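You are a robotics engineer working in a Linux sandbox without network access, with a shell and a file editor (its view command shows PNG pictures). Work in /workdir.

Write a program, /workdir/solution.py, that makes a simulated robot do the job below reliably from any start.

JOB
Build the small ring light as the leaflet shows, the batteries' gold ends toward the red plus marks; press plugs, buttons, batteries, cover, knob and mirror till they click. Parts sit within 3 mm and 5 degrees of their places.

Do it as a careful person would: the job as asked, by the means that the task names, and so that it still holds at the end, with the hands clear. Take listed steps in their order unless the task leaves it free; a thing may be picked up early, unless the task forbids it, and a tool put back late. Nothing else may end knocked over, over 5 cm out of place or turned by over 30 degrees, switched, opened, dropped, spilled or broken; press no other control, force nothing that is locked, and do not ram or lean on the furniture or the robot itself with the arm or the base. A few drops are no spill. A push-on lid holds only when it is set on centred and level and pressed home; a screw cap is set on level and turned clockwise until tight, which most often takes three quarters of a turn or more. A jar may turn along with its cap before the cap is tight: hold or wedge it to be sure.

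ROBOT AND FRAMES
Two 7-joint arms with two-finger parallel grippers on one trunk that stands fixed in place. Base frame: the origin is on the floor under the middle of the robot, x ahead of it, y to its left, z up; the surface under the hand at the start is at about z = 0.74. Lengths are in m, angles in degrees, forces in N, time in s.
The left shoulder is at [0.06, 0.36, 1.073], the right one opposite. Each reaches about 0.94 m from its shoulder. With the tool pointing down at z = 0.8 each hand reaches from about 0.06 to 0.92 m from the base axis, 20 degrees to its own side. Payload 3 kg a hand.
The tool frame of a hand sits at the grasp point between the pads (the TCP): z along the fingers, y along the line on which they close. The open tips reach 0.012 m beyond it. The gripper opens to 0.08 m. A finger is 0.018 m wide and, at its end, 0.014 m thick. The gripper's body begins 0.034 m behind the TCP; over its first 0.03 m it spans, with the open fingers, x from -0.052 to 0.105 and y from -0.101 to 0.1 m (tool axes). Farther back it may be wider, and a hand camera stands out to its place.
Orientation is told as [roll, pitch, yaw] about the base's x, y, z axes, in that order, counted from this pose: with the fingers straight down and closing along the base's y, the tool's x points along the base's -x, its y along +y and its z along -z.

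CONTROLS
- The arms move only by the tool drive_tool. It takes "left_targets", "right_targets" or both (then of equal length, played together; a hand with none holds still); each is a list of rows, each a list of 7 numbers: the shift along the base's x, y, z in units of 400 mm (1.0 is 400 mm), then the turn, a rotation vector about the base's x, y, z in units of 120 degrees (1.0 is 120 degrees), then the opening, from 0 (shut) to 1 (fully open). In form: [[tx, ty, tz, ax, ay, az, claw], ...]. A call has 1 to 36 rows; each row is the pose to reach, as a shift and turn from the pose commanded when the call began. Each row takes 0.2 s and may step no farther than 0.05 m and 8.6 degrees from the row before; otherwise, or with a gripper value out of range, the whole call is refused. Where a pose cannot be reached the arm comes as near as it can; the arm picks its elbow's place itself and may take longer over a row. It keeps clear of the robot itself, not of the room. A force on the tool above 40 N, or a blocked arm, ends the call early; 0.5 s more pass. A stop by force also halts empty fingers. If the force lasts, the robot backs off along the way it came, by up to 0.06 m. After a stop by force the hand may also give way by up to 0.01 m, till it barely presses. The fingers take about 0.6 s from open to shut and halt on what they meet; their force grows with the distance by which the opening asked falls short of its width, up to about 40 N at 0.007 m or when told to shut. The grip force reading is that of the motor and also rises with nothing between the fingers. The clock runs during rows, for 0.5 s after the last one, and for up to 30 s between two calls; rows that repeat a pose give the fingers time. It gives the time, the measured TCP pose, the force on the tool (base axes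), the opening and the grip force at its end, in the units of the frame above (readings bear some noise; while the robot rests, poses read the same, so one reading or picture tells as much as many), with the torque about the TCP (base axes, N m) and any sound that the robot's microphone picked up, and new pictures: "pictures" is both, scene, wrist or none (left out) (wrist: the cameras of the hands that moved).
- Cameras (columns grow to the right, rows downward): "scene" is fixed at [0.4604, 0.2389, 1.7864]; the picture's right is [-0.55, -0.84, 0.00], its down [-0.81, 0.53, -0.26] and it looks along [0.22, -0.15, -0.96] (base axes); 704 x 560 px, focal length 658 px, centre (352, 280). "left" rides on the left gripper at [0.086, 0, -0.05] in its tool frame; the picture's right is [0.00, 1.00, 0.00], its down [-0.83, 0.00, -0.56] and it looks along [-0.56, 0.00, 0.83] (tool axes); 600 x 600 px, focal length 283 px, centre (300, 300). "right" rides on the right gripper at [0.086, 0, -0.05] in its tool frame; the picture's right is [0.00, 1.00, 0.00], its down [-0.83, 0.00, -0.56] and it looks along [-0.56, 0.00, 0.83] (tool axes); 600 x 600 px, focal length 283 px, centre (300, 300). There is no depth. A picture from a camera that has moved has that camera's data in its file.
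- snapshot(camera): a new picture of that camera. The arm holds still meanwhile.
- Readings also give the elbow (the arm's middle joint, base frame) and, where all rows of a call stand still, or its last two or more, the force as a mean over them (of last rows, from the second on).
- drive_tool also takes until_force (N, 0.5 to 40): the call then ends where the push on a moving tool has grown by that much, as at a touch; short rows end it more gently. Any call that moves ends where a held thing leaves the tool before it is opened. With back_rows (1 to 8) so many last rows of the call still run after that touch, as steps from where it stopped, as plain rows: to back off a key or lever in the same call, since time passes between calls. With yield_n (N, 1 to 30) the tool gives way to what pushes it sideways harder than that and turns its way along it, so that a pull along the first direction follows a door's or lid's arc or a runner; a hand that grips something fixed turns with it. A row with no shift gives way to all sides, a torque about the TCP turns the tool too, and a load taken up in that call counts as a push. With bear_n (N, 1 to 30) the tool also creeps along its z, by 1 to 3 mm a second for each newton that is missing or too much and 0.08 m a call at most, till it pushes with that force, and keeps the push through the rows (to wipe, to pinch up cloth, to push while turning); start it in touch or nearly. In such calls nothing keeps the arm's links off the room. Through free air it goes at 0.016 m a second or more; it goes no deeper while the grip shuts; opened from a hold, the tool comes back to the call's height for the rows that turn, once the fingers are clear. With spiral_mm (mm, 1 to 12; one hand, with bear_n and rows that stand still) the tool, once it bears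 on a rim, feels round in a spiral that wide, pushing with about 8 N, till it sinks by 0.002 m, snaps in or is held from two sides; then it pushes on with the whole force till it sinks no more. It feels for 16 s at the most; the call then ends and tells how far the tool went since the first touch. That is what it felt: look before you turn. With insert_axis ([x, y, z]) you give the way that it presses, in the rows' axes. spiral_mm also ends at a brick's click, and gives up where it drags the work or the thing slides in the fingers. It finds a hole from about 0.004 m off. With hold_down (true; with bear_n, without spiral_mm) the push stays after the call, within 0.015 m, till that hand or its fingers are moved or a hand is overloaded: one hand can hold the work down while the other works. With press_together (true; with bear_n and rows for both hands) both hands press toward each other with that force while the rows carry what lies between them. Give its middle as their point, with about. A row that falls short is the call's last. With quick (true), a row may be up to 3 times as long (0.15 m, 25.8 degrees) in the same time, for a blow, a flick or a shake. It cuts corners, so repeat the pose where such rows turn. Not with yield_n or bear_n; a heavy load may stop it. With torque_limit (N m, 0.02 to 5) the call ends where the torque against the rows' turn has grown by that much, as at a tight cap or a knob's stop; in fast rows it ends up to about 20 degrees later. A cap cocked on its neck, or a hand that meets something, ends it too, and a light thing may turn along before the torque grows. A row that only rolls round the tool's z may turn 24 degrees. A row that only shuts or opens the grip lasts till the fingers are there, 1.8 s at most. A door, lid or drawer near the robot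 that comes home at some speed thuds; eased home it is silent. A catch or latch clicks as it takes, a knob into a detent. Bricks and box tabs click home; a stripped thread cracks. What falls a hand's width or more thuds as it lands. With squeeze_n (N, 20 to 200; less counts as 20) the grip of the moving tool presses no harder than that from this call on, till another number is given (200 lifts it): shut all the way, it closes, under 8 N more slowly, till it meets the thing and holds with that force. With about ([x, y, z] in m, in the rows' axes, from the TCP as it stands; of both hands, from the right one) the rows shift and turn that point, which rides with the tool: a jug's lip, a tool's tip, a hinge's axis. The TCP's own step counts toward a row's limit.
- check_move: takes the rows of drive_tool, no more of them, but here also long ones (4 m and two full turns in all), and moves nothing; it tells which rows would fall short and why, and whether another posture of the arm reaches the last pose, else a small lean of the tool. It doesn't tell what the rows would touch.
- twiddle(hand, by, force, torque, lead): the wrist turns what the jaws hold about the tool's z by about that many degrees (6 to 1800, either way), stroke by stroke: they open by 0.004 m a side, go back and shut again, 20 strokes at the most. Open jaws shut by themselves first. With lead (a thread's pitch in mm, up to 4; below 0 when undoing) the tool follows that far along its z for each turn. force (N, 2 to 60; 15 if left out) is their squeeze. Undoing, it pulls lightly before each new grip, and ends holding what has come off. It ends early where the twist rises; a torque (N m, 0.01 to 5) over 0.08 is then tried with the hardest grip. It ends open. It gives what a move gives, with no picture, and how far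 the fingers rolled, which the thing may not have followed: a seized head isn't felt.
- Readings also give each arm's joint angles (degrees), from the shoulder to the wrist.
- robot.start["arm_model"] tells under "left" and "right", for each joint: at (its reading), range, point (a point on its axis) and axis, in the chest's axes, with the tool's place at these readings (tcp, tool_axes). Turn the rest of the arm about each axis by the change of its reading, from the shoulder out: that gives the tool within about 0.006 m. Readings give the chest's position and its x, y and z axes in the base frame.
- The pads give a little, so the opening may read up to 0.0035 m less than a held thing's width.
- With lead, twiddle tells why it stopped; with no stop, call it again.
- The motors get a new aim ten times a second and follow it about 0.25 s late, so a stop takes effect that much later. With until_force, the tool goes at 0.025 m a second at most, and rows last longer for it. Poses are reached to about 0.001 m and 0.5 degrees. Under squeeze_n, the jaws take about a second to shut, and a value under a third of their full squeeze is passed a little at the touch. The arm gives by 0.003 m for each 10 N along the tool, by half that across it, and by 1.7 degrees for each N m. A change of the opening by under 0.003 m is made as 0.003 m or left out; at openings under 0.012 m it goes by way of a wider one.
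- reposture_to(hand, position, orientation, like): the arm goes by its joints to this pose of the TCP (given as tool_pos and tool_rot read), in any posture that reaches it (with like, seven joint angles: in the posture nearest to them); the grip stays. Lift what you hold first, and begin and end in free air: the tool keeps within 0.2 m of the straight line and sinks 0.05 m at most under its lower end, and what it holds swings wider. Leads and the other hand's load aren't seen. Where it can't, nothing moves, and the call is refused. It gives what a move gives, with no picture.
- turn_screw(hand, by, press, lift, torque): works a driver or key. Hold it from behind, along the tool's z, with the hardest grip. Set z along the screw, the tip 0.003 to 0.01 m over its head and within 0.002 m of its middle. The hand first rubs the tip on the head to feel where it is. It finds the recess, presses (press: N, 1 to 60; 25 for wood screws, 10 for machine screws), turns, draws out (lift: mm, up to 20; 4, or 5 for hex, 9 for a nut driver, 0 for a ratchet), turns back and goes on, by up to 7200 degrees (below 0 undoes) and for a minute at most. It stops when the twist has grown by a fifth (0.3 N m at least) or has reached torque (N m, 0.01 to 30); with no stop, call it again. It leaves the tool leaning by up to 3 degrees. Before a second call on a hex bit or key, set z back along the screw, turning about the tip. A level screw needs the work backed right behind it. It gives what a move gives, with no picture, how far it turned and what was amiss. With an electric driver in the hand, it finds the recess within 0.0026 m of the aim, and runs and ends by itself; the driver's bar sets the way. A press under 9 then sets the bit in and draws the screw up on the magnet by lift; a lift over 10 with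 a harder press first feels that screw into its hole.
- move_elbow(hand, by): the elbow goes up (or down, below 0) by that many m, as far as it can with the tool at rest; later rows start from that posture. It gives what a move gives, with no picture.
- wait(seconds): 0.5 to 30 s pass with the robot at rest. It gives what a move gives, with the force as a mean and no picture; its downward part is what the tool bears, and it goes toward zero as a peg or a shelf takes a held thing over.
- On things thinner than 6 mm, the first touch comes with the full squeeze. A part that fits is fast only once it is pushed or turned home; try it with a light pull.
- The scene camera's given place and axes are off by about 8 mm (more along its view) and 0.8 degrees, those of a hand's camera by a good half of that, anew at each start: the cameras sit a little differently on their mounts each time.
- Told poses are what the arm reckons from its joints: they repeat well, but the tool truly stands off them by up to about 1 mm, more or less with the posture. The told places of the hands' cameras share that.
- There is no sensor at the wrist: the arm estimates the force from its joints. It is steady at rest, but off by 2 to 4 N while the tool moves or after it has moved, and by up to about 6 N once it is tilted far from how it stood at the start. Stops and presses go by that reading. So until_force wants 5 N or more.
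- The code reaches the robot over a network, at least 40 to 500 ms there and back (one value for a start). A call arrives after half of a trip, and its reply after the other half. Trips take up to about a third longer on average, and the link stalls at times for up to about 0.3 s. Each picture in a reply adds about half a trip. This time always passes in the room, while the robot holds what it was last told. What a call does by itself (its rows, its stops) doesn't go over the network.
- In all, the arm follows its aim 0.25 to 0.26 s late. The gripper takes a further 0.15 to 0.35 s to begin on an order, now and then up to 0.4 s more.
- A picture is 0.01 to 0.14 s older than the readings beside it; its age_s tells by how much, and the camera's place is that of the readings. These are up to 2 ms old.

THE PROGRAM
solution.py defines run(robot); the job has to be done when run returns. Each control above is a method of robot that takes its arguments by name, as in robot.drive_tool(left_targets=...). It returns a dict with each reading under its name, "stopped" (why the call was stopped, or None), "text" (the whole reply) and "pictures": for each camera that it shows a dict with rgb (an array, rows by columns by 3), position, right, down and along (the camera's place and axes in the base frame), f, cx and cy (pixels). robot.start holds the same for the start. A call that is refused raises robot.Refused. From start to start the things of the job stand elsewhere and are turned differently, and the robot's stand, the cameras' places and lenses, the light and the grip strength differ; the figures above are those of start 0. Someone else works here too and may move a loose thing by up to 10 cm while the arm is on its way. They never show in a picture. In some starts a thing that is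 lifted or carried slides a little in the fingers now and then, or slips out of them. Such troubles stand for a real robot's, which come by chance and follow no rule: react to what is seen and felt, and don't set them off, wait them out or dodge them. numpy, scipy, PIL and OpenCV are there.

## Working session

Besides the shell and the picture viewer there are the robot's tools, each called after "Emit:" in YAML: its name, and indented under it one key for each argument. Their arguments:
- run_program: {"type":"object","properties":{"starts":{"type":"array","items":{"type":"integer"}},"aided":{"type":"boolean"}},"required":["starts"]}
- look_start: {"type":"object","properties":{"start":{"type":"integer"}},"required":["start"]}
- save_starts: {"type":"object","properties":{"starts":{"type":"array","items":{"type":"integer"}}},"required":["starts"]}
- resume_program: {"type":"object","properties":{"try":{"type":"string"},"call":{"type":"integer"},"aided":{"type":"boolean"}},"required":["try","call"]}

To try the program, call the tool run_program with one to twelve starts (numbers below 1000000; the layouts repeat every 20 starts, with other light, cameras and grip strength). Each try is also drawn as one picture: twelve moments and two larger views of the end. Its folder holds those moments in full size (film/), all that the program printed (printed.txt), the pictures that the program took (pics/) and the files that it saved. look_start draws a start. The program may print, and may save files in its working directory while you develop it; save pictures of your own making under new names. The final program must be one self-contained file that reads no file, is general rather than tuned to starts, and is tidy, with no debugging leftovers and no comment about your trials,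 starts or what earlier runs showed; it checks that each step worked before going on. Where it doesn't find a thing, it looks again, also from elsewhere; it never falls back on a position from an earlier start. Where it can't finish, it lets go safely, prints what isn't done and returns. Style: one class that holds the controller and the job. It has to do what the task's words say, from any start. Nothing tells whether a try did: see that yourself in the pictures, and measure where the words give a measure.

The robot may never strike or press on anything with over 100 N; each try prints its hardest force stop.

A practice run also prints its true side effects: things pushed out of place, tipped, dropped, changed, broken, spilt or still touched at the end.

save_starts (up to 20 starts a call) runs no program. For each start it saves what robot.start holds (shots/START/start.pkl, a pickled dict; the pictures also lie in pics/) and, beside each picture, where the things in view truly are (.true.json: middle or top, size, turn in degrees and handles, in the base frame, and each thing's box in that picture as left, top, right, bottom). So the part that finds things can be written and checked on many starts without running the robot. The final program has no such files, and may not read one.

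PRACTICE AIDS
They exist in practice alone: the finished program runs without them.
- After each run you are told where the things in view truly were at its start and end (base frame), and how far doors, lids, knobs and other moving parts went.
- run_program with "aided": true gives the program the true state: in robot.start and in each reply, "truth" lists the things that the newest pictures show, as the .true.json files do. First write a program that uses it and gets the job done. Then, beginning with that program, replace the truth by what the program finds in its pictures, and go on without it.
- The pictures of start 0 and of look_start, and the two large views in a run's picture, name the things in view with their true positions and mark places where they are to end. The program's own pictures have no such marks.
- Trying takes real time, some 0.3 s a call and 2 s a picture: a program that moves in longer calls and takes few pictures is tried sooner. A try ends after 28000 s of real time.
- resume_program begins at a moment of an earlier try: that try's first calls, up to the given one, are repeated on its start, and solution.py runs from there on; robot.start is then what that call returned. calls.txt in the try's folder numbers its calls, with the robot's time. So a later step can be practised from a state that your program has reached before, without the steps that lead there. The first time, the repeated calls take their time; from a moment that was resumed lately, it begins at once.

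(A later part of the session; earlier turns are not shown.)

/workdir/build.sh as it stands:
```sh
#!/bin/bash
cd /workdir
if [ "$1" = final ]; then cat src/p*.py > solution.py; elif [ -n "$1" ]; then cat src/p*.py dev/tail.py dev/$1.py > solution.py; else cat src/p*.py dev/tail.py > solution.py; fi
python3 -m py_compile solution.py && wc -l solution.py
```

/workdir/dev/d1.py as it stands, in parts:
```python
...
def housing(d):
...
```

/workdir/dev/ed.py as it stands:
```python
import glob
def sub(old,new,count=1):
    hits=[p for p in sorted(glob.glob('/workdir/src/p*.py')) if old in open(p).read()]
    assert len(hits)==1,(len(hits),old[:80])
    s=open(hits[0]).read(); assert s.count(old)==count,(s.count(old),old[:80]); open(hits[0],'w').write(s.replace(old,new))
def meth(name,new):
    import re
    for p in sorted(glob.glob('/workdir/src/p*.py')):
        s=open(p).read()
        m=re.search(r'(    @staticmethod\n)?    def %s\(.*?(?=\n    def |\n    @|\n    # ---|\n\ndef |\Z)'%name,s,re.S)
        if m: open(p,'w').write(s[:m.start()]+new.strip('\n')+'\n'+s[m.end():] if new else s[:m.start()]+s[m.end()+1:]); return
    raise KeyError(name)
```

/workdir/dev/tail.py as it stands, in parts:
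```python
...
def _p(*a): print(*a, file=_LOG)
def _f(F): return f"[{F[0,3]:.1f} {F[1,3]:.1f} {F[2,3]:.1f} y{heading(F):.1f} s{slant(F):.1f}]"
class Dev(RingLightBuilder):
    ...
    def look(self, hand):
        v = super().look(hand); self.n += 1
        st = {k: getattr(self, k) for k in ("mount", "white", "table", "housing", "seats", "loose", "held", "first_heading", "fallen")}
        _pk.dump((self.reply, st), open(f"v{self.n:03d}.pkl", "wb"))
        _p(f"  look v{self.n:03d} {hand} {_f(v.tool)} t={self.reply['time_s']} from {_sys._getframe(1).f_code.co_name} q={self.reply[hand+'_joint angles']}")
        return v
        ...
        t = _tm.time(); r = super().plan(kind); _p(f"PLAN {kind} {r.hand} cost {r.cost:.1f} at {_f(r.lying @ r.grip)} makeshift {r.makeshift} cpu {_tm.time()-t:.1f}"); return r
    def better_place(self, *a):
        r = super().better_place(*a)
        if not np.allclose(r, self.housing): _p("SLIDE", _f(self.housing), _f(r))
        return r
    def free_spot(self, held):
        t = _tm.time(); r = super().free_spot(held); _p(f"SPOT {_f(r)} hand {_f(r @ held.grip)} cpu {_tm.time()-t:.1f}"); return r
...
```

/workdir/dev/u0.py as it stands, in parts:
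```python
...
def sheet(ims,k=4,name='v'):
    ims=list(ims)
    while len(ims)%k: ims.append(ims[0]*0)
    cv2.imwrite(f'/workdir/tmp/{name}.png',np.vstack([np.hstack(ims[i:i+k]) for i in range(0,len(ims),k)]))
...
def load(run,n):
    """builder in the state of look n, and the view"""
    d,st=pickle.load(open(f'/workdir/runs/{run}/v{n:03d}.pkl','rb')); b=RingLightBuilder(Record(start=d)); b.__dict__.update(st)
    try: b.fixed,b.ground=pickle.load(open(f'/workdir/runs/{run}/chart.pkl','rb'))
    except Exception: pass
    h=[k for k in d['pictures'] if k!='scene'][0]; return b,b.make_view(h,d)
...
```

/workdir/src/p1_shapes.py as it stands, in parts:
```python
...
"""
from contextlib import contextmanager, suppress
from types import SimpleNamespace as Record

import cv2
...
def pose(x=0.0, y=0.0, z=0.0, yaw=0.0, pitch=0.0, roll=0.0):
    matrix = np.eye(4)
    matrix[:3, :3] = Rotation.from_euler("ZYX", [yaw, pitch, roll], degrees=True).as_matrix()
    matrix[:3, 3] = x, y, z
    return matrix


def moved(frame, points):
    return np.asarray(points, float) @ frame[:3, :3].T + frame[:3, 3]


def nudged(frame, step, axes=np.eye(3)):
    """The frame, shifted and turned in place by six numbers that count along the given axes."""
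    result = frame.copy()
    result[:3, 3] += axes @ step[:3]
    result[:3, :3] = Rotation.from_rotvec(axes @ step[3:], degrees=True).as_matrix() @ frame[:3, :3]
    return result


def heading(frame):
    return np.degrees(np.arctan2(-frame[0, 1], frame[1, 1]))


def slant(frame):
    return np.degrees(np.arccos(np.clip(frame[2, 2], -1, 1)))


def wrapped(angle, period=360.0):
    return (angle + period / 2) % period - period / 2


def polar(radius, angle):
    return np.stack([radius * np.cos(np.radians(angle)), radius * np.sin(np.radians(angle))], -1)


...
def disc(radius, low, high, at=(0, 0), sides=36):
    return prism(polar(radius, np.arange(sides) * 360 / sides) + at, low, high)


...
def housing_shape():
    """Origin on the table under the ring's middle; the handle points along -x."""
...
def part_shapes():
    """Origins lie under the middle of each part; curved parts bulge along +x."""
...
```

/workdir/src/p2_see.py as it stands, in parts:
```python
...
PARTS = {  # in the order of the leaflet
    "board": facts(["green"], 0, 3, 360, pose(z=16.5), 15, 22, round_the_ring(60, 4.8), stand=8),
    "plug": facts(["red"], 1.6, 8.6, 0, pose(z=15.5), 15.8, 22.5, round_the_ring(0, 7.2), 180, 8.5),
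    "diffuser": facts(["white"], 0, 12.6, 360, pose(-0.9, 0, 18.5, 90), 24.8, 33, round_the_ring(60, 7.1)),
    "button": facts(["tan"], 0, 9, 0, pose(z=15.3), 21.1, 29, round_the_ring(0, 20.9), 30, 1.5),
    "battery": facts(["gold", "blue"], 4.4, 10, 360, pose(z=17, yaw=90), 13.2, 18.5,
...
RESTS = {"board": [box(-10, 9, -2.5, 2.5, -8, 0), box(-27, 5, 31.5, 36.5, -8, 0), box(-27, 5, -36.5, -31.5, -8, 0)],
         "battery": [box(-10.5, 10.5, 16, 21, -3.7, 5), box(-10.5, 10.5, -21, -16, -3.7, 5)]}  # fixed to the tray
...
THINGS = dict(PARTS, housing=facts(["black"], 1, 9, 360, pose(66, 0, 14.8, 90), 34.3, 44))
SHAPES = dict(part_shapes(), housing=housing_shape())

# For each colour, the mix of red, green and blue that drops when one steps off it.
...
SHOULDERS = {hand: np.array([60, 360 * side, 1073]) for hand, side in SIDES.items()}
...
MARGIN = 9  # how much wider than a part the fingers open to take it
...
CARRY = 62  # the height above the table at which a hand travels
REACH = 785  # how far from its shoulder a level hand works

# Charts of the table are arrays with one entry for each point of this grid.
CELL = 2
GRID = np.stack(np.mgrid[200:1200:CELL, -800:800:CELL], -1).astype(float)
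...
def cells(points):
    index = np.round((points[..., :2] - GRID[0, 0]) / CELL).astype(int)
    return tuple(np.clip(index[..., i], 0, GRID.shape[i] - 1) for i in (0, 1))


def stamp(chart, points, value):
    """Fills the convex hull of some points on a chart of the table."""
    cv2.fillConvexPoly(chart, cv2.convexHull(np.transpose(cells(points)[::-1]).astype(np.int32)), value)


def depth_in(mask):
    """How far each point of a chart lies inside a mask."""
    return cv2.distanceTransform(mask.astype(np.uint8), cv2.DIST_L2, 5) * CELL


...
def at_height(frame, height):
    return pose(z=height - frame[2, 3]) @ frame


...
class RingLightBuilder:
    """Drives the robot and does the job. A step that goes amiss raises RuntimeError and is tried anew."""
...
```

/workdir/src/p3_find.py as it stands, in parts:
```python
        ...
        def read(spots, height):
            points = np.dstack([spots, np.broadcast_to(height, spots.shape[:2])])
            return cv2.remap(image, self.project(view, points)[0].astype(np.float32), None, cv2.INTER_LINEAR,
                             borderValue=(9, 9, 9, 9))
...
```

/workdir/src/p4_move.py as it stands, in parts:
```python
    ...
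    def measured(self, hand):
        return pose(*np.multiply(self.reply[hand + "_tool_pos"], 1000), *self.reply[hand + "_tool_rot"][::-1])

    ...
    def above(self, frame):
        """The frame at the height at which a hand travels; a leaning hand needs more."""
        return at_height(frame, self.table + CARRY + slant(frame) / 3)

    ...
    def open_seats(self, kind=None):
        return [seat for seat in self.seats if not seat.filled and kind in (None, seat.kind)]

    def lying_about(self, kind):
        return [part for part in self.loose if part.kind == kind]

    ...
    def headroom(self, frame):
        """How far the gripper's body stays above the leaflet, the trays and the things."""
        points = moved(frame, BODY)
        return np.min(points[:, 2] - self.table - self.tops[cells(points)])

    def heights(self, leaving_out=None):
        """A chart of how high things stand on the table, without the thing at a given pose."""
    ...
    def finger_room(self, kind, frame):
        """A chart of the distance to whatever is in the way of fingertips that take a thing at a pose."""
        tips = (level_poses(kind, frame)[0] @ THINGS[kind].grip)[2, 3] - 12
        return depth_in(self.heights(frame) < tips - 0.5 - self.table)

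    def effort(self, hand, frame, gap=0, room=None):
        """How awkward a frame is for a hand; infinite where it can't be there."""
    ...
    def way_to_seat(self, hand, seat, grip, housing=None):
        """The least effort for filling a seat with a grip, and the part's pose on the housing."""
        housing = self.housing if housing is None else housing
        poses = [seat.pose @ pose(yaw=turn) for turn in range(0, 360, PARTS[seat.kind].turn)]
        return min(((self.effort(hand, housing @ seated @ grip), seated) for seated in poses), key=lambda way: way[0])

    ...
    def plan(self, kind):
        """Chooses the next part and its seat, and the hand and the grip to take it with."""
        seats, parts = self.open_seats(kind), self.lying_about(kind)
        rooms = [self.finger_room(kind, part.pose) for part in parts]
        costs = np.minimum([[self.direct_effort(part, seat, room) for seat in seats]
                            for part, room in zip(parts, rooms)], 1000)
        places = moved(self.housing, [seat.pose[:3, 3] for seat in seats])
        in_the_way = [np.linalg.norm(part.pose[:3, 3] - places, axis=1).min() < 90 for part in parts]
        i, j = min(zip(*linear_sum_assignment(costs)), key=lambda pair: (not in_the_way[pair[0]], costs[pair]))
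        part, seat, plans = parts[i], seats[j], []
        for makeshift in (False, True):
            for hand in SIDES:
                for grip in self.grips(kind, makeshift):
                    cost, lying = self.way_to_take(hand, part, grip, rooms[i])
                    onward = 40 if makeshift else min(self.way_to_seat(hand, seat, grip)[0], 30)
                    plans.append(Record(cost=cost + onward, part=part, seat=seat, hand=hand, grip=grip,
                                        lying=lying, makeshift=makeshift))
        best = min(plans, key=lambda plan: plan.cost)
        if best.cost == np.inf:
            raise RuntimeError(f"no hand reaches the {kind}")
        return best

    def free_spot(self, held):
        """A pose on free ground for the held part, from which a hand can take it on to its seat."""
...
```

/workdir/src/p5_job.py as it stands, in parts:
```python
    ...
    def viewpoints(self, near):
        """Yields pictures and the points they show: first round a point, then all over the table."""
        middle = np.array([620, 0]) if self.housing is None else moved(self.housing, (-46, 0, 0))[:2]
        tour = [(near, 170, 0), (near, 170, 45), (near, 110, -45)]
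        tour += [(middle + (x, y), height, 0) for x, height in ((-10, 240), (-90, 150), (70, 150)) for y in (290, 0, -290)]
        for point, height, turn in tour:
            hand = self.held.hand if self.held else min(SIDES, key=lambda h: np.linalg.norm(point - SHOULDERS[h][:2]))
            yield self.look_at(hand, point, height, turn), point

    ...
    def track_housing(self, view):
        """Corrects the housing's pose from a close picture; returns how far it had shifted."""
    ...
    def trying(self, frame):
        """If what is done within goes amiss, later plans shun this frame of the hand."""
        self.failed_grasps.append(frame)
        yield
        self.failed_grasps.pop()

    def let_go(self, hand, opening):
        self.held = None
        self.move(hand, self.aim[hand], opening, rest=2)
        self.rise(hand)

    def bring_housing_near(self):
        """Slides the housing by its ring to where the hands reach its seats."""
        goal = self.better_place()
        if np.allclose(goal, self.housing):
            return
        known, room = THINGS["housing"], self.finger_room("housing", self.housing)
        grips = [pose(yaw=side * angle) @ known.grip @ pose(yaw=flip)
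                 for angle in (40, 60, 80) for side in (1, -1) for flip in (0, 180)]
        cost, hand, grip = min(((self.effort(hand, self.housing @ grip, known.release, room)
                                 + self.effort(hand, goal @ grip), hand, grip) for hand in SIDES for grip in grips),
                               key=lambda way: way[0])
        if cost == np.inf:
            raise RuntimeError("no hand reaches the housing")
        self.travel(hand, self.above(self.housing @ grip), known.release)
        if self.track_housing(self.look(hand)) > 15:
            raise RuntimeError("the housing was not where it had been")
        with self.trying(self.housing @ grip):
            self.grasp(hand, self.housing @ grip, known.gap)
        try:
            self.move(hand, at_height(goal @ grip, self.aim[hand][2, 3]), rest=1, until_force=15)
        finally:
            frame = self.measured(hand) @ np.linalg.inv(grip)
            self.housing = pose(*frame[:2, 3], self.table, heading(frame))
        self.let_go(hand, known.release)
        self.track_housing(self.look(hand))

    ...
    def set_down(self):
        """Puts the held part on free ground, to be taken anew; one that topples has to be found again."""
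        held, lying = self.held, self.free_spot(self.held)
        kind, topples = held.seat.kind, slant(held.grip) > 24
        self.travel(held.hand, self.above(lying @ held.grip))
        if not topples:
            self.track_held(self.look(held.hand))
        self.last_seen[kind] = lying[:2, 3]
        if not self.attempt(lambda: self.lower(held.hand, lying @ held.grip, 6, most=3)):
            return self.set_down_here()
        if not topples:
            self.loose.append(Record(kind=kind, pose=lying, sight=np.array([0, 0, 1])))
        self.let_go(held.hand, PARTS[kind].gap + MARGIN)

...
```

```bash
cd /workdir; cat dev/u14.py; cat dev/u0.py; ls shots | head -50 | tr '\n' ' '; ls shots/0 shots/0/pics; python3 - <<'E'
import json,glob,numpy as np
for s in range(20):
    f=glob.glob(f'/workdir/shots/{s}/pics/*scene*.true.json')
    if not f: print(s,'none'); continue
    T=json.load(open(f[0]))
    if s==0: print(str(T)[:600])
E
```

```text
exec(open('u0.py').read())
ims=[]
for s in S9:
    b=setup(s); b.__dict__.update(pickle.load(open(f'../tmp/state{s}.pkl','rb'))); b.first_heading=heading(b.housing); t=time.time(); o=[]
    im=np.zeros((*GRID.shape[:2],3),np.uint8); im[b.ground==0]=(200,200,200); im[b.ground>0]=(100,200,100); im[b.fixed>4]=(0,0,120); im[b.fixed>50]=(0,0,250); im[b.heights()>b.fixed]=(255,0,0)
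    for step in range(40):
        if not b.open_seats(): break
        k=b.open_seats()[0].kind; H=b.better_place()
        if not np.allclose(H,b.housing):
            o.append(f'SL{(H-b.housing)[:2,3].round().astype(int)}{wrapped(heading(H)-heading(b.housing)):.0f}'); b.housing=H
            for _,pc in SHAPES['housing']: stamp(im,moved(H,pc),(255,0,255))
        try:
            p=b.plan(k); b.loose=[q for q in b.loose if q is not p.part]; o.append(f'{k[:3]}{p.hand[0].upper()}{p.cost:.0f}')
            if p.makeshift or b.way_to_seat(p.hand,p.seat,p.grip)[0]==np.inf:
                F=b.free_spot(Record(hand=p.hand,seat=p.seat,grip=p.grip)); b.loose.append(Record(kind=k,pose=F)); o[-1]+='>'
                for _,pc in SHAPES[k]: stamp(im,moved(F,pc),(0,160,255))
            else: p.seat.filled=True
        except (RuntimeError,ValueError) as e: o.append(k[:3]+'XX'); break
    print(s,*o,round(time.time()-t))
    ims.append(cv2.resize(im[::-1,::-1][100:400,50:750],None,fx=.7,fy=.7,interpolation=3))
sheet(ims,3)
import pickle,sys,time,json,glob,os
exec(''.join(open(f).read() for f in sorted(glob.glob('/workdir/src/p*.py'))))
np.set_printoptions(precision=2,suppress=True,linewidth=200)
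def rd(run,n): return pickle.load(open(f'/workdir/runs/{run}/{n}.pkl','rb'))
def V(b,run,n):
    d=rd(run,n); h=[k for k in d['pictures'] if k!='scene'][0]; return b.make_view(h,d)
def draw(b,view,kind,frame,hiders=(),size=450):
    sh=SHAPES[kind] if isinstance(kind,str) else kind
    q=b.outline(view,sh,frame,[*hiders]+([(hand_shape(view.gap),view.tool)] if isinstance(kind,str) else []))[1]
    if not len(q): return np.zeros((size,size,3),np.uint8)
    lo=q.min(0)-8; hi=q.max(0)+8; k=size/max(hi-lo); M=np.array([[k,0,-lo[0]*k],[0,k,-lo[1]*k]])
    im=cv2.warpAffine((255*(view.rgb[...,::-1]/255.)**.7).astype(np.uint8),M,(size,size),flags=cv2.INTER_CUBIC)
    for u in (q-lo)*k: cv2.circle(im,(int(u[0]*16),int(u[1]*16)),14,(255,0,255),-1,16,4)
    return im[::-1,::-1].copy()
def sheet(ims,k=4,name='v'):
    ims=list(ims)
    while len(ims)%k: ims.append(ims[0]*0)
    cv2.imwrite(f'/workdir/tmp/{name}.png',np.vstack([np.hstack(ims[i:i+k]) for i in range(0,len(ims),k)]))
NAMES={'housing':'housing','board':'board','diffuser':'diffuser','plug':'plug','button':'button','blue battery':'battery','cover':'cover','mirror':'mirror','knob':'knob'}
REST={'board':751.6,'battery':747.3,'housing':740}
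def things(tr):
    out=[]
    for t in tr:
        k=[v for n,v in NAMES.items() if n in t['name']]
        if not k: continue
        k=k[0]; c=np.array(t['centre'])*1000; a=t['yaw']+90
        off={'housing':46.5,'board':11.5,'diffuser':11.5}.get(k,0)
        out.append((k,pose(*(c[:2]+polar(off,a)),REST.get(k,743.6),a)))
    return out
def truth(s):
    tr={}
    for c in('left','right','scene'):
        for t in json.load(open(f'/workdir/shots/{s%20}/pics/000_{c}.true.json'))['things']: tr[(t['name'],tuple(t['centre']))]=t
    return things(tr.values())
S9=[20,21,23,26,27,28,29,32,36,38]
def white_of(rgb):
    p=rgb[::4,::4].reshape(-1,3).astype(float)+1; u=np.log(p[:,0]/p[:,1]); v=np.log(p[:,2]/p[:,1])
    p=p[(u>-.04)&(u<.2)&(v>-.2)&(v<0)]; return np.median(p[p[:,1]>=np.median(p[:,1])],0)
def setup(s):
    b=RingLightBuilder(Record(start=pickle.load(open(f'/workdir/shots/{s%20}/start.pkl','rb')))); f=f'/workdir/tmp/cal{s}.pkl'; b.mount={h:LENS.copy() for h in('left','right')}
    if s==11: N={'left':[('004_start11',n) for n in 'La0 La2 La4 Lb0 Lb2 Lb4 Lc2 Ld2'.split()],'right':[('004_start11',n) for n in 'Ra0 Ra1 Ra2 Ra3 Ra4 Re0'.split()]}; W={h:pickle.load(open('/workdir/shots/11/start.pkl','rb'))['pictures'][h]['rgb'] for h in N}
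    else: N={h:[(f'009_start{s}',f'{h}_c{i}') for i in range(5)] for h in b.mount}; W={h:rd(f'009_start{s}',h+'_s0')['pictures'][h]['rgb'] for h in N}
    b.white={h:white_of(W[h]) for h in W}; b.balance={h:w[1]/w for h,w in b.white.items()}
    if not os.path.exists(f):
        H=[p for k,p in truth(s) if k=='housing'][0]; R={h:b.adjust_mount(h,[V(b,*n) for n in N[h]],H) for h in N}; print(s,[(r[0][:3,3],heading(r[0]).round(2),round(r[1],2)) for r in R.values()])
        pickle.dump((b.mount,{h:R[h][0] for h in R}),open(f,'wb'))
    b.mount,b.H=pickle.load(open(f,'rb')); b.mount['above']=pose(roll=180); return b
def S(H,r,a,z): return H@pose(*polar(r,a),z,a)
def A(x,y,z,a): return pose(x,y,z,a)@pose(66)
H11=pose(571.1,-9.8,740,11.25)
L11=[('board0',A(458.2,302.9,752,-3.85),S(H11,66,60,5),16.5,0),('board1',A(515.9,299.1,752,-3.9),S(H11,66,180,5),16.5,0),('board2',A(573.5,295.2,752,-3.9),S(H11,66,-60,5),16.5,0),
('plug0',pose(517.2,168.7,744),S(H11,66,0,7.8),15.5,0),('plug1',pose(569.2,165.2,744),S(H11,66,120,7.8),15.5,0),('plug2',pose(620.6,161.7,744),S(H11,66,-120,7.8),15.5,0),
('diff0',A(467.5,-339.3,744,-2.77),S(H11,66,60,7.8),18.5,-90),('diff1',A(525.4,-342.1,744,-2.77),S(H11,66,180,7.8),18.5,-90),('diff2',A(583.3,-344.9,744,-2.77),S(H11,66,-60,7.8),18.5,90),
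('button0',pose(536.3,-212.2,744),S(H11,66,0,21.4),15.3,0),('button1',pose(591.3,-214.9,744),S(H11,66,120,21.4),15.3,0),('button2',pose(646.5,-217.7,744),S(H11,66,-120,21.4),15.3,0),
('batt0',pose(432.9,253.4,747.6,-3.84),H11@pose(-103,0,9.7),17,-90),('batt1',pose(438.6,338,747.6,-3.84),H11@pose(-121,0,9.7),17,-90),
('mirror',pose(460.9,-256.6,744),S(H11,0,0,11.6),15,0),('knob',pose(446.3,173.5,744),H11@pose(-156,0,10),17,0),('cover',pose(453.2,-371.6,744,-2.83),H11@pose(-112,0,22.6),15.2,0)]
def kn(n): k=n.rstrip('012'); return {'diff':'diffuser','batt':'battery'}.get(k,k)
def alltruth(s):
    T=truth(s); P=[p for k,p in T if k=='plug']; P.sort(key=lambda p:p[0,3]); B=[p for k,p in T if k=='button']; B.sort(key=lambda p:p[0,3])
    return T+[('knob',P[0]@pose(-71,0)),('mirror',B[0]@pose(-73.2,-48))]
def labels(b,v,k,F):
    lab=np.zeros((600,600),np.uint8); cs=[]
    for own,(sh,G) in ((1,(SHAPES[k],F)),(0,(hand_shape(v.gap),v.tool))):
        for c,p in sh:
            uv,d=b.project(v,moved(G,p))
            if d.min()<5: continue
            if c not in cs: cs.append(c)
            cv2.fillConvexPoly(lab,(cv2.convexHull(uv.astype('f'))*16).astype('i'),cs.index(c)+1,8,4)
    return {c:cv2.erode((lab==i+1).astype('B'),np.ones((3,3)))>0 for i,c in enumerate(cs) if c}
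def load(run,n):
    """builder in the state of look n, and the view"""
    d,st=pickle.load(open(f'/workdir/runs/{run}/v{n:03d}.pkl','rb')); b=RingLightBuilder(Record(start=d)); b.__dict__.update(st)
    try: b.fixed,b.ground=pickle.load(open(f'/workdir/runs/{run}/chart.pkl','rb'))
    except Exception: pass
    h=[k for k in d['pictures'] if k!='scene'][0]; return b,b.make_view(h,d)
def ortho(b,v,c,half,z,k=2):
    g=np.stack(np.mgrid[half:-half:-1/k,half:-half:-1/k],-1)+c[:2]
    uv=b.project(v,np.dstack([g,np.full(g.shape[:2],z)]))[0].astype('f')
    return (255*(cv2.remap(v.rgb,uv,None,cv2.INTER_CUBIC)[...,::-1].clip(0,255)/255)**.8).astype('B'),g
def ff(F): return f"[{F[0,3]:.1f} {F[1,3]:.1f} {F[2,3]:.1f} y{heading(F):.1f} s{slant(F):.1f}]"
0 1 10 11 12 13 14 15 16 17 18 19 2 3 4 5 6 7 8 9 shots/0:
pics
start.pkl

shots/0/pics:
000_left.json
000_left.png
000_left.true.json
000_right.json
000_right.png
000_right.true.json
000_scene.json
000_scene.png
000_scene.true.json
{'time_s': 0.0, 'things': [{'name': 'ring light housing', 'centre': [0.738, 0.167, 0.753], 'size': [0.166, 0.259, 0.027], 'yaw': -96.0, 'tilt': 0, 'foot_top_z': [0.74, 0.767], 'box': [236, 216, 357, 369]}, {'name': 'curved lamp board', 'centre': [0.786, 0.476, 0.757], 'size': [0.13, 0.048, 0.01], 'yaw': -95.0, 'tilt': 0, 'foot_top_z': [0.752, 0.762], 'box': [80, 350, 157, 397]}, {'name': 'curved diffuser', 'centre': [0.771, -0.206, 0.75], 'size': [0.13, 0.048, 0.013], 'yaw': -87.0, 'tilt': 0, 'foot_top_z': [0.744, 0.757], 'box': [446, 135, 506, 181]}, {'name': 'curved lamp board', 'centre': [0
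```

```bash
cd /workdir/dev; export OMP_NUM_THREADS=1 OPENBLAS_NUM_THREADS=1; cat > w1.py <<'E'
exec(open('u0.py').read())
rows=[]
for s in range(20):
    tr={}
    for c in('left','right','scene'):
        for t in json.load(open(f'/workdir/shots/{s}/pics/000_{c}.true.json'))['things']: tr[(t['name'],tuple(t['centre']))]=t
    g=lambda n:[t for t in tr.values() if n in t['name']]
    H=g('housing')[0]; P=sorted(g('plug'),key=lambda t:t['centre'][0]); B=sorted(g('button'),key=lambda t:t['centre'][0])
    h=np.array(H['centre'][:2])*1000
    lp=pose(*np.array(P[1]['centre'][:2])*1000,0,P[1]['yaw']+90); rp=pose(*np.array(B[1]['centre'][:2])*1000,0,B[1]['yaw']+90)
    lt=moved(lp,(-42,88,0))[:2]; rt=moved(rp,(-30,-91.5,0))[:2]
    run=sorted(glob.glob(f'/workdir/runs/0[12][4-9]_start*/chart.pkl'))
    run=[r for r in run if int(r.split('start')[1].split('/')[0])%20==s]
    fx,gr=pickle.load(open(run[-1],'rb'))
    j=cells(h)[1]; front=GRID[np.argmax(gr[:,j]==0),0,0]; leaf=GRID[np.argmax((fx>20),0)[(fx>20).any(0)],0,0]; ys=GRID[0,(fx>20).any(0),1]
    st=pickle.load(open(f'/workdir/shots/{s}/start.pkl','rb'))
    print(s,'H',h,H['yaw'],'L',(lt-h).round(),P[1]['yaw']+90,'R',(rt-h).round(),B[1]['yaw']+90,'front',front,front-h[0],'leaf',leaf.min()-h[0],ys.min()-h[1],ys.max()-h[1],'chest',st['chest position'],[t['name'] for t in tr.values() if 'leaf' in t['name']])
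E
python3 w1.py; grep -h "^PLAN" ../runs/02[4]*/log.txt ../runs/01[679]*/log.txt | grep -c "makeshift True"
```

```text
0 H [738. 167.] -96.0 L [-48. 275.] -5.0 R [ -52. -339.] 3.0 front 502.0 -236.0 leaf 8.0 -967.0 631.0 chest [0.0001, -0.0001, 1.073] []
1 H [608.  68.] 101.0 L [-46. 286.] -3.0 R [  -3. -295.] 13.0 front 402.0 -206.0 leaf 6.0 -868.0 730.0 chest [0.0, -0.0, 1.0731] []
2 H [668.  68.] -96.0 L [-40. 271.] -2.0 R [ -21. -297.] -7.0 front 454.0 -214.0 leaf 8.0 -868.0 730.0 chest [-0.0001, 0.0, 1.0731] []
3 H [711.   3.] -73.0 L [-17. 317.] 6.0 R [ -36. -304.] -5.0 front 502.0 -209.0 leaf 7.0 -803.0 795.0 chest [-0.0, 0.0001, 1.0729] []
4 H [652.  96.] 82.0 L [-17. 296.] 11.0 R [   9. -297.] 5.0 front 452.0 -200.0 leaf -52.0 -896.0 206.0 chest [0.0001, 0.0, 1.073] []
5 H [534.  60.] -85.0 L [-20. 254.] 2.0 R [  -3. -356.] -6.0 front 352.0 -182.0 leaf 8.0 -860.0 738.0 chest [0.0, -0.0002, 1.0729] []
6 H [732. 196.] -98.0 L [-36. 290.] -14.0 R [ -28. -266.] 0.0 front 504.0 -228.0 leaf 8.0 -996.0 184.0 chest [-0.0003, -0.0, 1.073] []
7 H [758. -39.] 97.0 L [-13. 319.] -16.0 R [  -2. -303.] -5.0 front 552.0 -206.0 leaf 6.0 -761.0 837.0 chest [-0.0001, -0.0002, 1.0731] []
8 H [548.  43.] -94.0 L [-34. 269.] 2.0 R [  -6. -278.] -6.0 front 352.0 -196.0 leaf 8.0 -843.0 755.0 chest [-0.0001, -0.0001, 1.073] []
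9 H [697. 166.] -91.0 L [-31. 274.] -3.0 R [   3. -358.] 15.0 front 502.0 -195.0 leaf 7.0 -966.0 632.0 chest [-0.0001, -0.0001, 1.073] []
10 H [593. -42.] 86.0 L [-66. 345.] -3.0 R [ -41. -287.] 12.0 front 352.0 -241.0 leaf 5.0 -758.0 840.0 chest [0.0, -0.0001, 1.0729] []
11 H [525. -19.] -79.0 L [  7. 274.] -4.0 R [  30. -287.] -3.0 front 352.0 -173.0 leaf 7.0 -781.0 817.0 chest [-0.0001, 0.0, 1.073] []
12 H [523.  60.] -90.0 L [ -7. 260.] -2.0 R [  27. -274.] 13.0 front 350.0 -173.0 leaf 7.0 -860.0 738.0 chest [-0.0002, -0.0001, 1.0731] []
13 H [620.  47.] -93.0 L [ 14. 292.] -6.0 R [  11. -271.] -1.0 front 452.0 -168.0 leaf 8.0 -847.0 751.0 chest [0.0001, -0.0, 1.073] []
14 H [639.  36.] 75.0 L [ -5. 320.] -8.0 R [  -6. -284.] 4.0 front 452.0 -187.0 leaf 7.0 -836.0 762.0 chest [-0.0, -0.0001, 1.073] []
15 H [584.   1.] -89.0 L [  3. 311.] 8.0 R [  19. -260.] -3.0 front 402.0 -182.0 leaf 8.0 -801.0 797.0 chest [-0.0001, 0.0001, 1.073] []
16 H [733.  25.] 95.0 L [-60. 299.] 6.0 R [ -50. -261.] 2.0 front 502.0 -231.0 leaf 7.0 -825.0 773.0 chest [0.0001, -0.0002, 1.0729] []
17 H [671. 112.] -82.0 L [ 16. 268.] -2.0 R [  -8. -296.] -1.0 front 502.0 -169.0 leaf 7.0 -912.0 686.0 chest [-0.0002, 0.0001, 1.0731] []
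18 H [591. 178.] -84.0 L [  9. 273.] 0.0 R [ -14. -274.] 0.0 front 402.0 -189.0 leaf 7.0 -978.0 204.0 chest [0.0, 0.0, 1.0729] []
19 H [598. 101.] 77.0 L [-22. 285.] 2.0 R [  -5. -351.] 4.0 front 402.0 -196.0 leaf 6.0 -901.0 697.0 chest [-0.0001, -0.0001, 1.0731] []
6
```

```bash
cd /workdir/dev; nproc; export OMP_NUM_THREADS=1 OPENBLAS_NUM_THREADS=1; cat > w2.py <<'E'
exec(open('u0.py').read())
import multiprocessing as mp
FRONT=[500,400,450,500,450,350,500,550,350,500,350,350,350,450,450,400,500,500,400,400]
def state(s):
    runs=[r.split('/')[3] for r in sorted(glob.glob('/workdir/runs/0[12][4679]_start*/chart.pkl')) if int(r.split('start')[1].split('/')[0])%20==s and r.split('/')[3][:3] in('016','017','019','024')]
    for run in runs[::-1]:
        for n in range(15,40):
            d,st=pickle.load(open(f'/workdir/runs/{run}/v{n:03d}.pkl','rb'))
            if st['first_heading'] is not None: break
        if len(st['loose'])==17:
            b=RingLightBuilder(Record(start=d)); b.__dict__.update(st); b.fixed,b.ground=pickle.load(open(f'/workdir/runs/{run}/chart.pkl','rb')); return b
def trial(a):
    s,front,Y=a; b=state(s)
    if b is None: return a,'nostate'
    dx=front-FRONT[s]; dy=int(round((Y-b.housing[1,3])/2))*2
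    for n in('fixed','ground'): setattr(b,n,np.roll(getattr(b,n),(dx//2,dy//2),(0,1)))
    b.fixed[:(front-200)//2]=0; b.ground[:(front-200)//2]=-1
    b.housing=pose(dx,dy)@b.housing
    for p in b.loose:
        p.pose=pose(dx,dy)@p.pose
        for rest in RESTS.get(p.kind, ()): stamp(b.fixed, moved(p.pose, rest), moved(p.pose, rest)[:, 2].max() - b.table)
    o=[]
    class Stop(Exception): pass
    def travel(hand,goal,opening=None):
        if b.headroom(goal)<5: raise RuntimeError('leaflet')
    b.travel=travel; b.look=lambda h:None; b.track_housing=lambda v:0; b.let_go=lambda *a:None
    def grasp(hand,frame,*a): b.aim[hand]=frame; o.append('G%.0f'%np.linalg.norm((frame-b.housing)[:2,3]))
    def move(hand,goal,*a,**k): b.aim[hand]=goal
    b.grasp,b.move,b.measured=grasp,move,lambda h:b.aim[h]
    hops=0
    for step in range(60):
        if not b.open_seats(): return a,'ok '+' '.join(o)
        k=b.open_seats()[0].kind; b.tops=np.maximum(b.fixed,b.heights()-4)
        try:
            b.bring_housing_near()
            p=b.plan(k); b.loose=[q for q in b.loose if q is not p.part]
            if p.cost%40>12 and p.cost%40<29.9 or p.cost>52: o.append(f'{k[:3]}!{p.cost:.0f}')
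            if p.makeshift or b.way_to_seat(p.hand,p.seat,p.grip)[0]==np.inf:
                F=b.free_spot(Record(hand=p.hand,seat=p.seat,grip=p.grip)); b.loose.append(Record(kind=k,pose=F)); o.append(k[:3]+(f'{slant(p.grip):.0f}' if p.makeshift else '')+'>')
            else: p.seat.filled=True
        except (RuntimeError,ValueError) as e: return a,'FAIL '+' '.join(o[-5:])+' '+str(e)
    return a,'FAIL loop '+' '.join(o[-5:])
if __name__=='__main__':
    jobs=eval(sys.argv[1])
    with mp.Pool(int(os.environ.get('NP',4))) as P:
        for a,r in P.imap(trial,jobs): print(a,r[:150],flush=True)
E
time python3 w2.py "[(s,550,(-40,40,120,200)[(s+k)%4]) for s in range(20) for k in (0,2)]"
```

```text
2
(0, 550, -40) FAIL  no hand reaches the housing
(0, 550, 120) FAIL  no hand reaches the housing
(1, 550, 40) ok G66 dif0> but7> cov>
(1, 550, 200) FAIL G66 dif> dif> no hand reaches the diffuser
(2, 550, 120) FAIL  no hand reaches the housing
(2, 550, -40) FAIL  no hand reaches the housing
(3, 550, 200) ok G66 boa14> dif> dif> dif> but> but14>
(3, 550, 40) ok G66 plu7> dif> dif> but> mir>
(4, 550, -40) ok G66 plu14> dif0> bat> bat> kno>
(4, 550, 120) FAIL G66 no hand reaches the diffuser
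(5, 550, 40) ok G66 boa> G66 G66 dif> G66 but>
(5, 550, 200) ok G66 dif> dif> dif> but> but14> cov>
(6, 550, 120) FAIL  no hand reaches the housing
(6, 550, -40) FAIL  no hand reaches the housing
(7, 550, 200) FAIL loop dif> dif> dif> dif> dif>
(7, 550, 40) ok G66 boa14> but14> cov>
(8, 550, -40) FAIL loop plu> plu> plu> plu> plu>
(8, 550, 120) ok G66 dif> dif> but14>
(9, 550, 40) ok G66 boa> G66 plu> G66 dif0> G66
(9, 550, 200) FAIL G66 dif> no hand reaches the diffuser
(10, 550, 120) FAIL G66 no hand reaches the diffuser
(10, 550, -40) ok G66 dif0> cov>
(11, 550, 200) FAIL boa7> dif> dif0> dif> but14> no hand reaches the button
(11, 550, 40) FAIL loop plu> plu> plu> plu> plu>
(12, 550, -40) FAIL loop plu> plu> plu> plu> plu>
(12, 550, 120) FAIL G66 dif> no hand reaches the diffuser
(13, 550, 40) nostate
(13, 550, 200) nostate
(14, 550, 120) nostate
(14, 550, -40) nostate
(15, 550, 200) FAIL G66 boa14> dif> dif> no hand reaches the diffuser
(15, 550, 40) FAIL loop plu> plu> plu> plu> plu>
(16, 550, -40) ok G66
(16, 550, 120) ok G66 dif> but14> cov>
(17, 550, 40) FAIL loop plu> plu> plu> plu> plu>
(17, 550, 200) ok G66 boa14> dif> dif> dif> but14>
(18, 550, 120) ok G66 boa14> dif> dif> but14>
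(18, 550, -40) FAIL loop plu> plu> plu> plu> plu>
(19, 550, 200) ok G66 dif0> but14> cov>
(19, 550, 40) ok G66 kno>
real	8m52.547s
user	12m29.922s
sys	4m26.881s
```

```bash
cd /workdir/dev; export OMP_NUM_THREADS=1 OPENBLAS_NUM_THREADS=1; cat > e17.py <<'E'
from ed import *
meth('grips','''    @staticmethod
    def grips(kind, makeshift=False):
        """Ways to hold a part. Makeshift ones reach farther, but serve only to bring it nearer."""
        grip = PARTS[kind].grip
        grips = [grip, grip @ pose(yaw=180)] if PARTS[kind].period == 360 else [grip]
        if not makeshift:
            return grips
        leans = [7, 14, -21, -28]  # the camera leaves more room for leaning away from it
        if kind == "diffuser":
            grips = [pose(-66) @ pose(yaw=turn) @ pose(66) @ grip for grip in grips for turn in (22, -22, 45, -45)]
            leans.append(0)
        lift = 0.4 if kind == "board" else -1.4  # a finger has to stay above a board's lamps
        return [grip @ pose(z=lift + 0.06 * abs(lean), pitch=-lean) for grip in grips for lean in leans]
''')
sub('''onward = 40 if makeshift else min''','''onward = 40 + slant(grip) / 7 if makeshift else min''')
meth('better_place','''    def way_to_slide(self, slide, room):
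        """The least effort for sliding the housing, with the hand, the grip and the gap that go with it."""
        known = THINGS["housing"]
        holds = [(pose(yaw=side * angle) @ known.grip, known.gap) for angle in (40, 60, 80) for side in (1, -1)]
        ways = []
        for hold, gap in [*holds, BOX_HOLD]:
            for hand, grip in product(SIDES, (hold, hold @ pose(yaw=180))):
                cost = self.effort(hand, self.housing @ grip, gap + MARGIN, room)
                cost += max(self.effort(hand, nudged(self.housing, slide * share) @ grip) for share in STAGES)
                ways.append((cost, hand, grip, gap))
        return min(ways, key=lambda way: way[0])

    def best_slide(self):
        """The small shift and turn of the housing that brings its open seats best within reach."""
        slides = np.mgrid[-200:41:10, -150:151:10, :1, :1, :1, -84:85:12].reshape(6, -1).T

        def spots(points, share=1):
            x, y = (np.asarray(points) @ self.housing[:3, :3].T)[:, :2].T
            angle = np.degrees(np.arctan2(y, x)) + share * slides[:, 5:]
            return polar(np.hypot(x, y), angle) + self.housing[:2, 3] + share * slides[:, None, :2]

        moving, turned = slides.any(1), abs(wrapped(heading(self.housing) + slides[:, 5] - self.first_heading))
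        cost = (60 + 900 * (turned > 26)) * moving + np.linalg.norm(slides * (1, 1, 0, 0, 0, 2), axis=1)
        handle = np.array([(x, y, 0) for x in (-176, -145, -115) for y in (-37, 37)])
        for ground, radius, wanted in ((self.heights(self.housing) < 1, 100, 8), (self.ground == 0, 82, 4)):
            room, outline = depth_in(ground), np.r_[disc(radius, 0, 0)[:36], handle]
            wanted = np.minimum(room[cells(moved(self.housing, outline))] - 2, wanted)
            for share in STAGES:
                cost[(room[cells(spots(outline, share))] < wanted).any(1)] = np.inf
        for seat in self.open_seats():
            near, direct = np.zeros((2, len(slides)), bool)
            for shoulder in SHOULDERS.values():
                within = np.linalg.norm(spots([seat.pose[:3, 3]])[:, 0] - shoulder[:2], axis=1) < REACH - 10 * moving
                near |= within
                direct |= within & all(np.linalg.norm(part.pose[:2, 3] - shoulder[:2]) < REACH + 50
                                       for part in self.lying_about(seat.kind))
            cost += 50 * ~direct + 1000 * ~near
        seats, room = self.open_seats(self.open_seats()[0].kind), self.finger_room("housing", self.housing)
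        for slide in slides[np.argsort(cost)[:min(np.isfinite(cost).sum(), 500)]]:
            served = all(any(self.way_to_seat(hand, seat, grip, nudged(self.housing, slide))[0] < np.inf
                             for hand in SIDES for grip in self.grips(seat.kind)) for seat in seats)
            if served and (not slide.any() or self.way_to_slide(slide, room)[0] < np.inf):
                return slide
        raise RuntimeError(f"the seats of the {seats[0].kind} can't be brought within reach")
''')
meth('bring_housing_near','''    def bring_housing_near(self):
        """Slides the housing by its ring or its battery box to where the hands reach its seats."""
        slide = self.best_slide()
        if not slide.any():
            return
        _, hand, grip, gap = self.way_to_slide(slide, self.finger_room("housing", self.housing))
        stages = [nudged(self.housing, slide * share) @ grip for share in STAGES]
        self.travel(hand, self.above(self.housing @ grip), gap + MARGIN)
        if self.track_housing(self.look(hand)) > 15:
            raise RuntimeError("the housing was not where it had been")
        with self.trying(self.housing @ grip):
            self.grasp(hand, self.housing @ grip, gap)
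        try:
            for frame in stages:
                self.move(hand, at_height(frame, self.aim[hand][2, 3]), rest=1, until_force=15)
        finally:
            frame = self.measured(hand) @ np.linalg.inv(grip)
            self.housing = pose(*frame[:2, 3], self.table, heading(frame))
        self.let_go(hand, gap + MARGIN)
        self.track_housing(self.look(hand))
''')
sub('''from contextlib import contextmanager, suppress
''','''from contextlib import contextmanager, suppress
from itertools import product
''')
sub('''SHAPES = dict(part_shapes(), housing=housing_shape())
''','''BOX_HOLD = pose(-112, 0, 19), 58.3  # the grip and the gap of a hand that holds the housing by its battery box
SHAPES = dict(part_shapes(), housing=housing_shape())
''')
sub('''REACH = 785  # how far from its shoulder a level hand works
''','''REACH = 785  # how far from its shoulder a level hand works
STAGES = (0.25, 0.5, 0.75, 1)  # the shares of the way by which the housing is slid
''')
sub('''slant(held.grip) > 24
''','''slant(held.grip) > 24 and not held.makeshift
''')
sub('''        tour += [(middle + (x, y), height, 0) for x, height in ((-10, 240), (-90, 150), (70, 150)) for y in (290, 0, -290)]
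''','''        tour += [(middle + (x, y), height, 0) for x, height in ((-10, 240), (-90, 150), (70, 150))
                 for y in (290, 0, -290)]
''')
E
python3 e17.py; python3 - <<'E'
s=open('/workdir/dev/tail.py').read()
a=s.index('    def better_place'); b=s.index('    def free_spot')
s=s[:a]+'''    def best_slide(self, *a):
        t = _tm.time(); r = super().best_slide(*a)
        if r.any(): _p("SLIDE", _f(self.housing), r, f"cpu {_tm.time()-t:.1f}")
        return r
'''+s[b:]
open('/workdir/dev/tail.py','w').write(s)
s=open('/workdir/dev/w2.py').read()
s=s.replace("if len(st['loose'])==17:","if len(st['loose'])>=16:").replace("k=b.open_seats()[0].kind; b.tops","k=b.open_seats()[0].kind\n        if not b.lying_about(k):\n            b.open_seats()[0].filled=True; continue\n        b.tops")
s=s.replace("b.bring_housing_near()","h0=b.housing; b.bring_housing_near()\n            if h0 is not b.housing: o[-1]+='t%.0f'%wrapped(heading(b.housing)-b.first_heading)")
open('/workdir/dev/w2.py','w').write(s)
E
cd ..; ./build.sh; cd dev; export MALLOC_MMAP_THRESHOLD_=1000000000 MALLOC_TRIM_THRESHOLD_=2000000000 NP=2;  time timeout 560 python3 w2.py "[(s,550,(-40,40,120,200)[(s+k)%4]) for s in range(20) for k in (0,2)]"
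```

```text
1332 solution.py
(0, 550, -40) ok G112t-24 boa> boa7> plu> plu7>
(0, 550, 120) ok G112t24 dif> dif> but> but7>
(1, 550, 40) ok G66t12 dif7> but7> cov>
(1, 550, 200) ok G66t12 dif> dif> dif14> but14> cov>
(2, 550, 120) ok G112t-12 dif> dif> dif> but> but14>
(2, 550, -40) ok G112t-48 boa> boa> plu> but7>
(3, 550, 200) ok G66t0 boa14> dif> dif> dif> but> but14>
(3, 550, 40) ok G112t24 plu7> dif> dif> but> mir>
(4, 550, -40) ok G66t-12 plu14> dif0> bat> bat>
(4, 550, 120) ok G66t24 dif7> but14> cov>
(5, 550, 40) ok G112t72
(5, 550, 200) ok G66t0 dif> dif> dif> but> but14> cov>
(6, 550, 120) ok G112t12 boa7> dif> dif> dif7> but28>
(6, 550, -40) ok G112t-72 boa7> but7>
(7, 550, 200) FAIL G66t24 dif7> but14> no hand reaches the button
(7, 550, 40) ok G66t24 dif0> but14> cov>
(8, 550, -40) ok G112t12 boa> G66t-36 plu> G66t12 dif> G66t-36
(8, 550, 120) ok G66t24 dif> dif> but14>
(9, 550, 40) ok G112t-60 dif0>
(9, 550, 200) ok G66t12 dif> dif14> but14>
(10, 550, 120) FAIL G66t24 dif7> but14> there is no free spot for the cover
(10, 550, -40) ok G66t24 dif0> cov>
(11, 550, 200) ok G66t0 boa7> dif> dif7> dif> but14> but28> cov>
(11, 550, 40) ok G66t-12 boa> G66t24 G66t-12 dif0> G66t24 G66t24 but14>
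(12, 550, -40) ok G66t48 boa> plu> dif0>
(12, 550, 120) ok G66t0 dif> dif7> but14>
(13, 550, 40) ok G66t-48 dif> dif> but>
(13, 550, 200) ok G66t0 dif> dif0> dif> but14>
(14, 550, 120) ok G66t24 dif> but14> cov>
(14, 550, -40) ok G66t-24 bat> kno>
(15, 550, 200) ok G66t0 boa7> dif> dif> dif7> but7> but28>
(15, 550, 40) ok G112t-24 G66t36 G66t24 dif> dif0> but14> mir>
(16, 550, -40) ok G66t24
(16, 550, 120) ok G66t12 dif> but14> cov>
(17, 550, 40) ok G66t-12 boa> G112t-60 plu> G112t-24 dif> G112t-48
(17, 550, 200) ok G66t0 boa7> dif> dif> dif> but14>
(18, 550, 120) ok G66t24 boa7> dif> dif> but14>
(18, 550, -40) ok G112t24 boa7> G112t36 plu14> but>
(19, 550, 200) ok G66t24 dif0> but14> cov>
(19, 550, 40) ok G66t-24 kno>
real	5m40.832s
user	11m5.023s
sys	0m5.995s
```

```bash
cd /workdir/dev; export OMP_NUM_THREADS=1 OPENBLAS_NUM_THREADS=1 MALLOC_MMAP_THRESHOLD_=1000000000 MALLOC_TRIM_THRESHOLD_=2000000000; cat > w3.py <<'E'
src=open('w2.py').read().split("if __name__")[0].replace("except (RuntimeError,ValueError) as e: return a,","except (RuntimeError,ValueError) as e: globals().update(B=b,P=p); return a,")
exec(src)
ims=[]
for a in eval(sys.argv[1]):
    print(trial(a)); b=B
    print(P.hand,P.makeshift,ff(P.grip),ff(P.lying),ff(b.housing),[(q.kind,ff(q.pose)) for q in b.loose])
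    im=np.zeros((*GRID.shape[:2],3),np.uint8); im[b.ground==0]=(200,200,200); im[b.ground>0]=(100,200,100); im[b.fixed>4]=(0,0,120); im[b.fixed>50]=(0,0,250); im[b.heights()>b.fixed]=(255,0,0)
    for h in SIDES:
        c=(SHOULDERS[h][:2]-GRID[0,0])/2; cv2.circle(im,(int(c[1]),int(c[0])),785//2,(0,255,255),1)
    ims.append(im[::-1,::-1][100:400,50:750])
sheet(ims,1)
E
python3 w3.py "[(10,550,120),(7,550,200)]"
```

```text
((10, 550, 120), 'FAIL G66t24 dif7> but14> there is no free spot for the cover')
right False [0.0 0.0 14.8 y-0.0 s0.0] [669.9 -261.4 743.3 y12.1 s0.0] [636.0 79.3 739.9 y-160.0 s0.0] []
((7, 550, 200), 'FAIL G66t24 dif7> but14> no hand reaches the button')
left False [0.0 0.0 15.3 y-0.0 s0.0] [650.0 20.0 743.7 y-30.0 s0.0] [641.3 170.9 740.1 y-148.6 s0.0] [('button', '[850.5 -11.4 743.7 y-0.0 s0.0]'), ('mirror', '[663.6 -44.6 743.8 y-0.0 s0.0]'), ('cover', '[654.2 -159.8 743.5 y174.6 s0.0]'), ('battery', '[670.2 625.9 747.3 y-15.9 s0.0]'), ('battery', '[646.5 544.1 747.4 y-16.0 s0.0]'), ('knob', '[642.7 463.4 743.7 y-0.0 s0.0]')]
```

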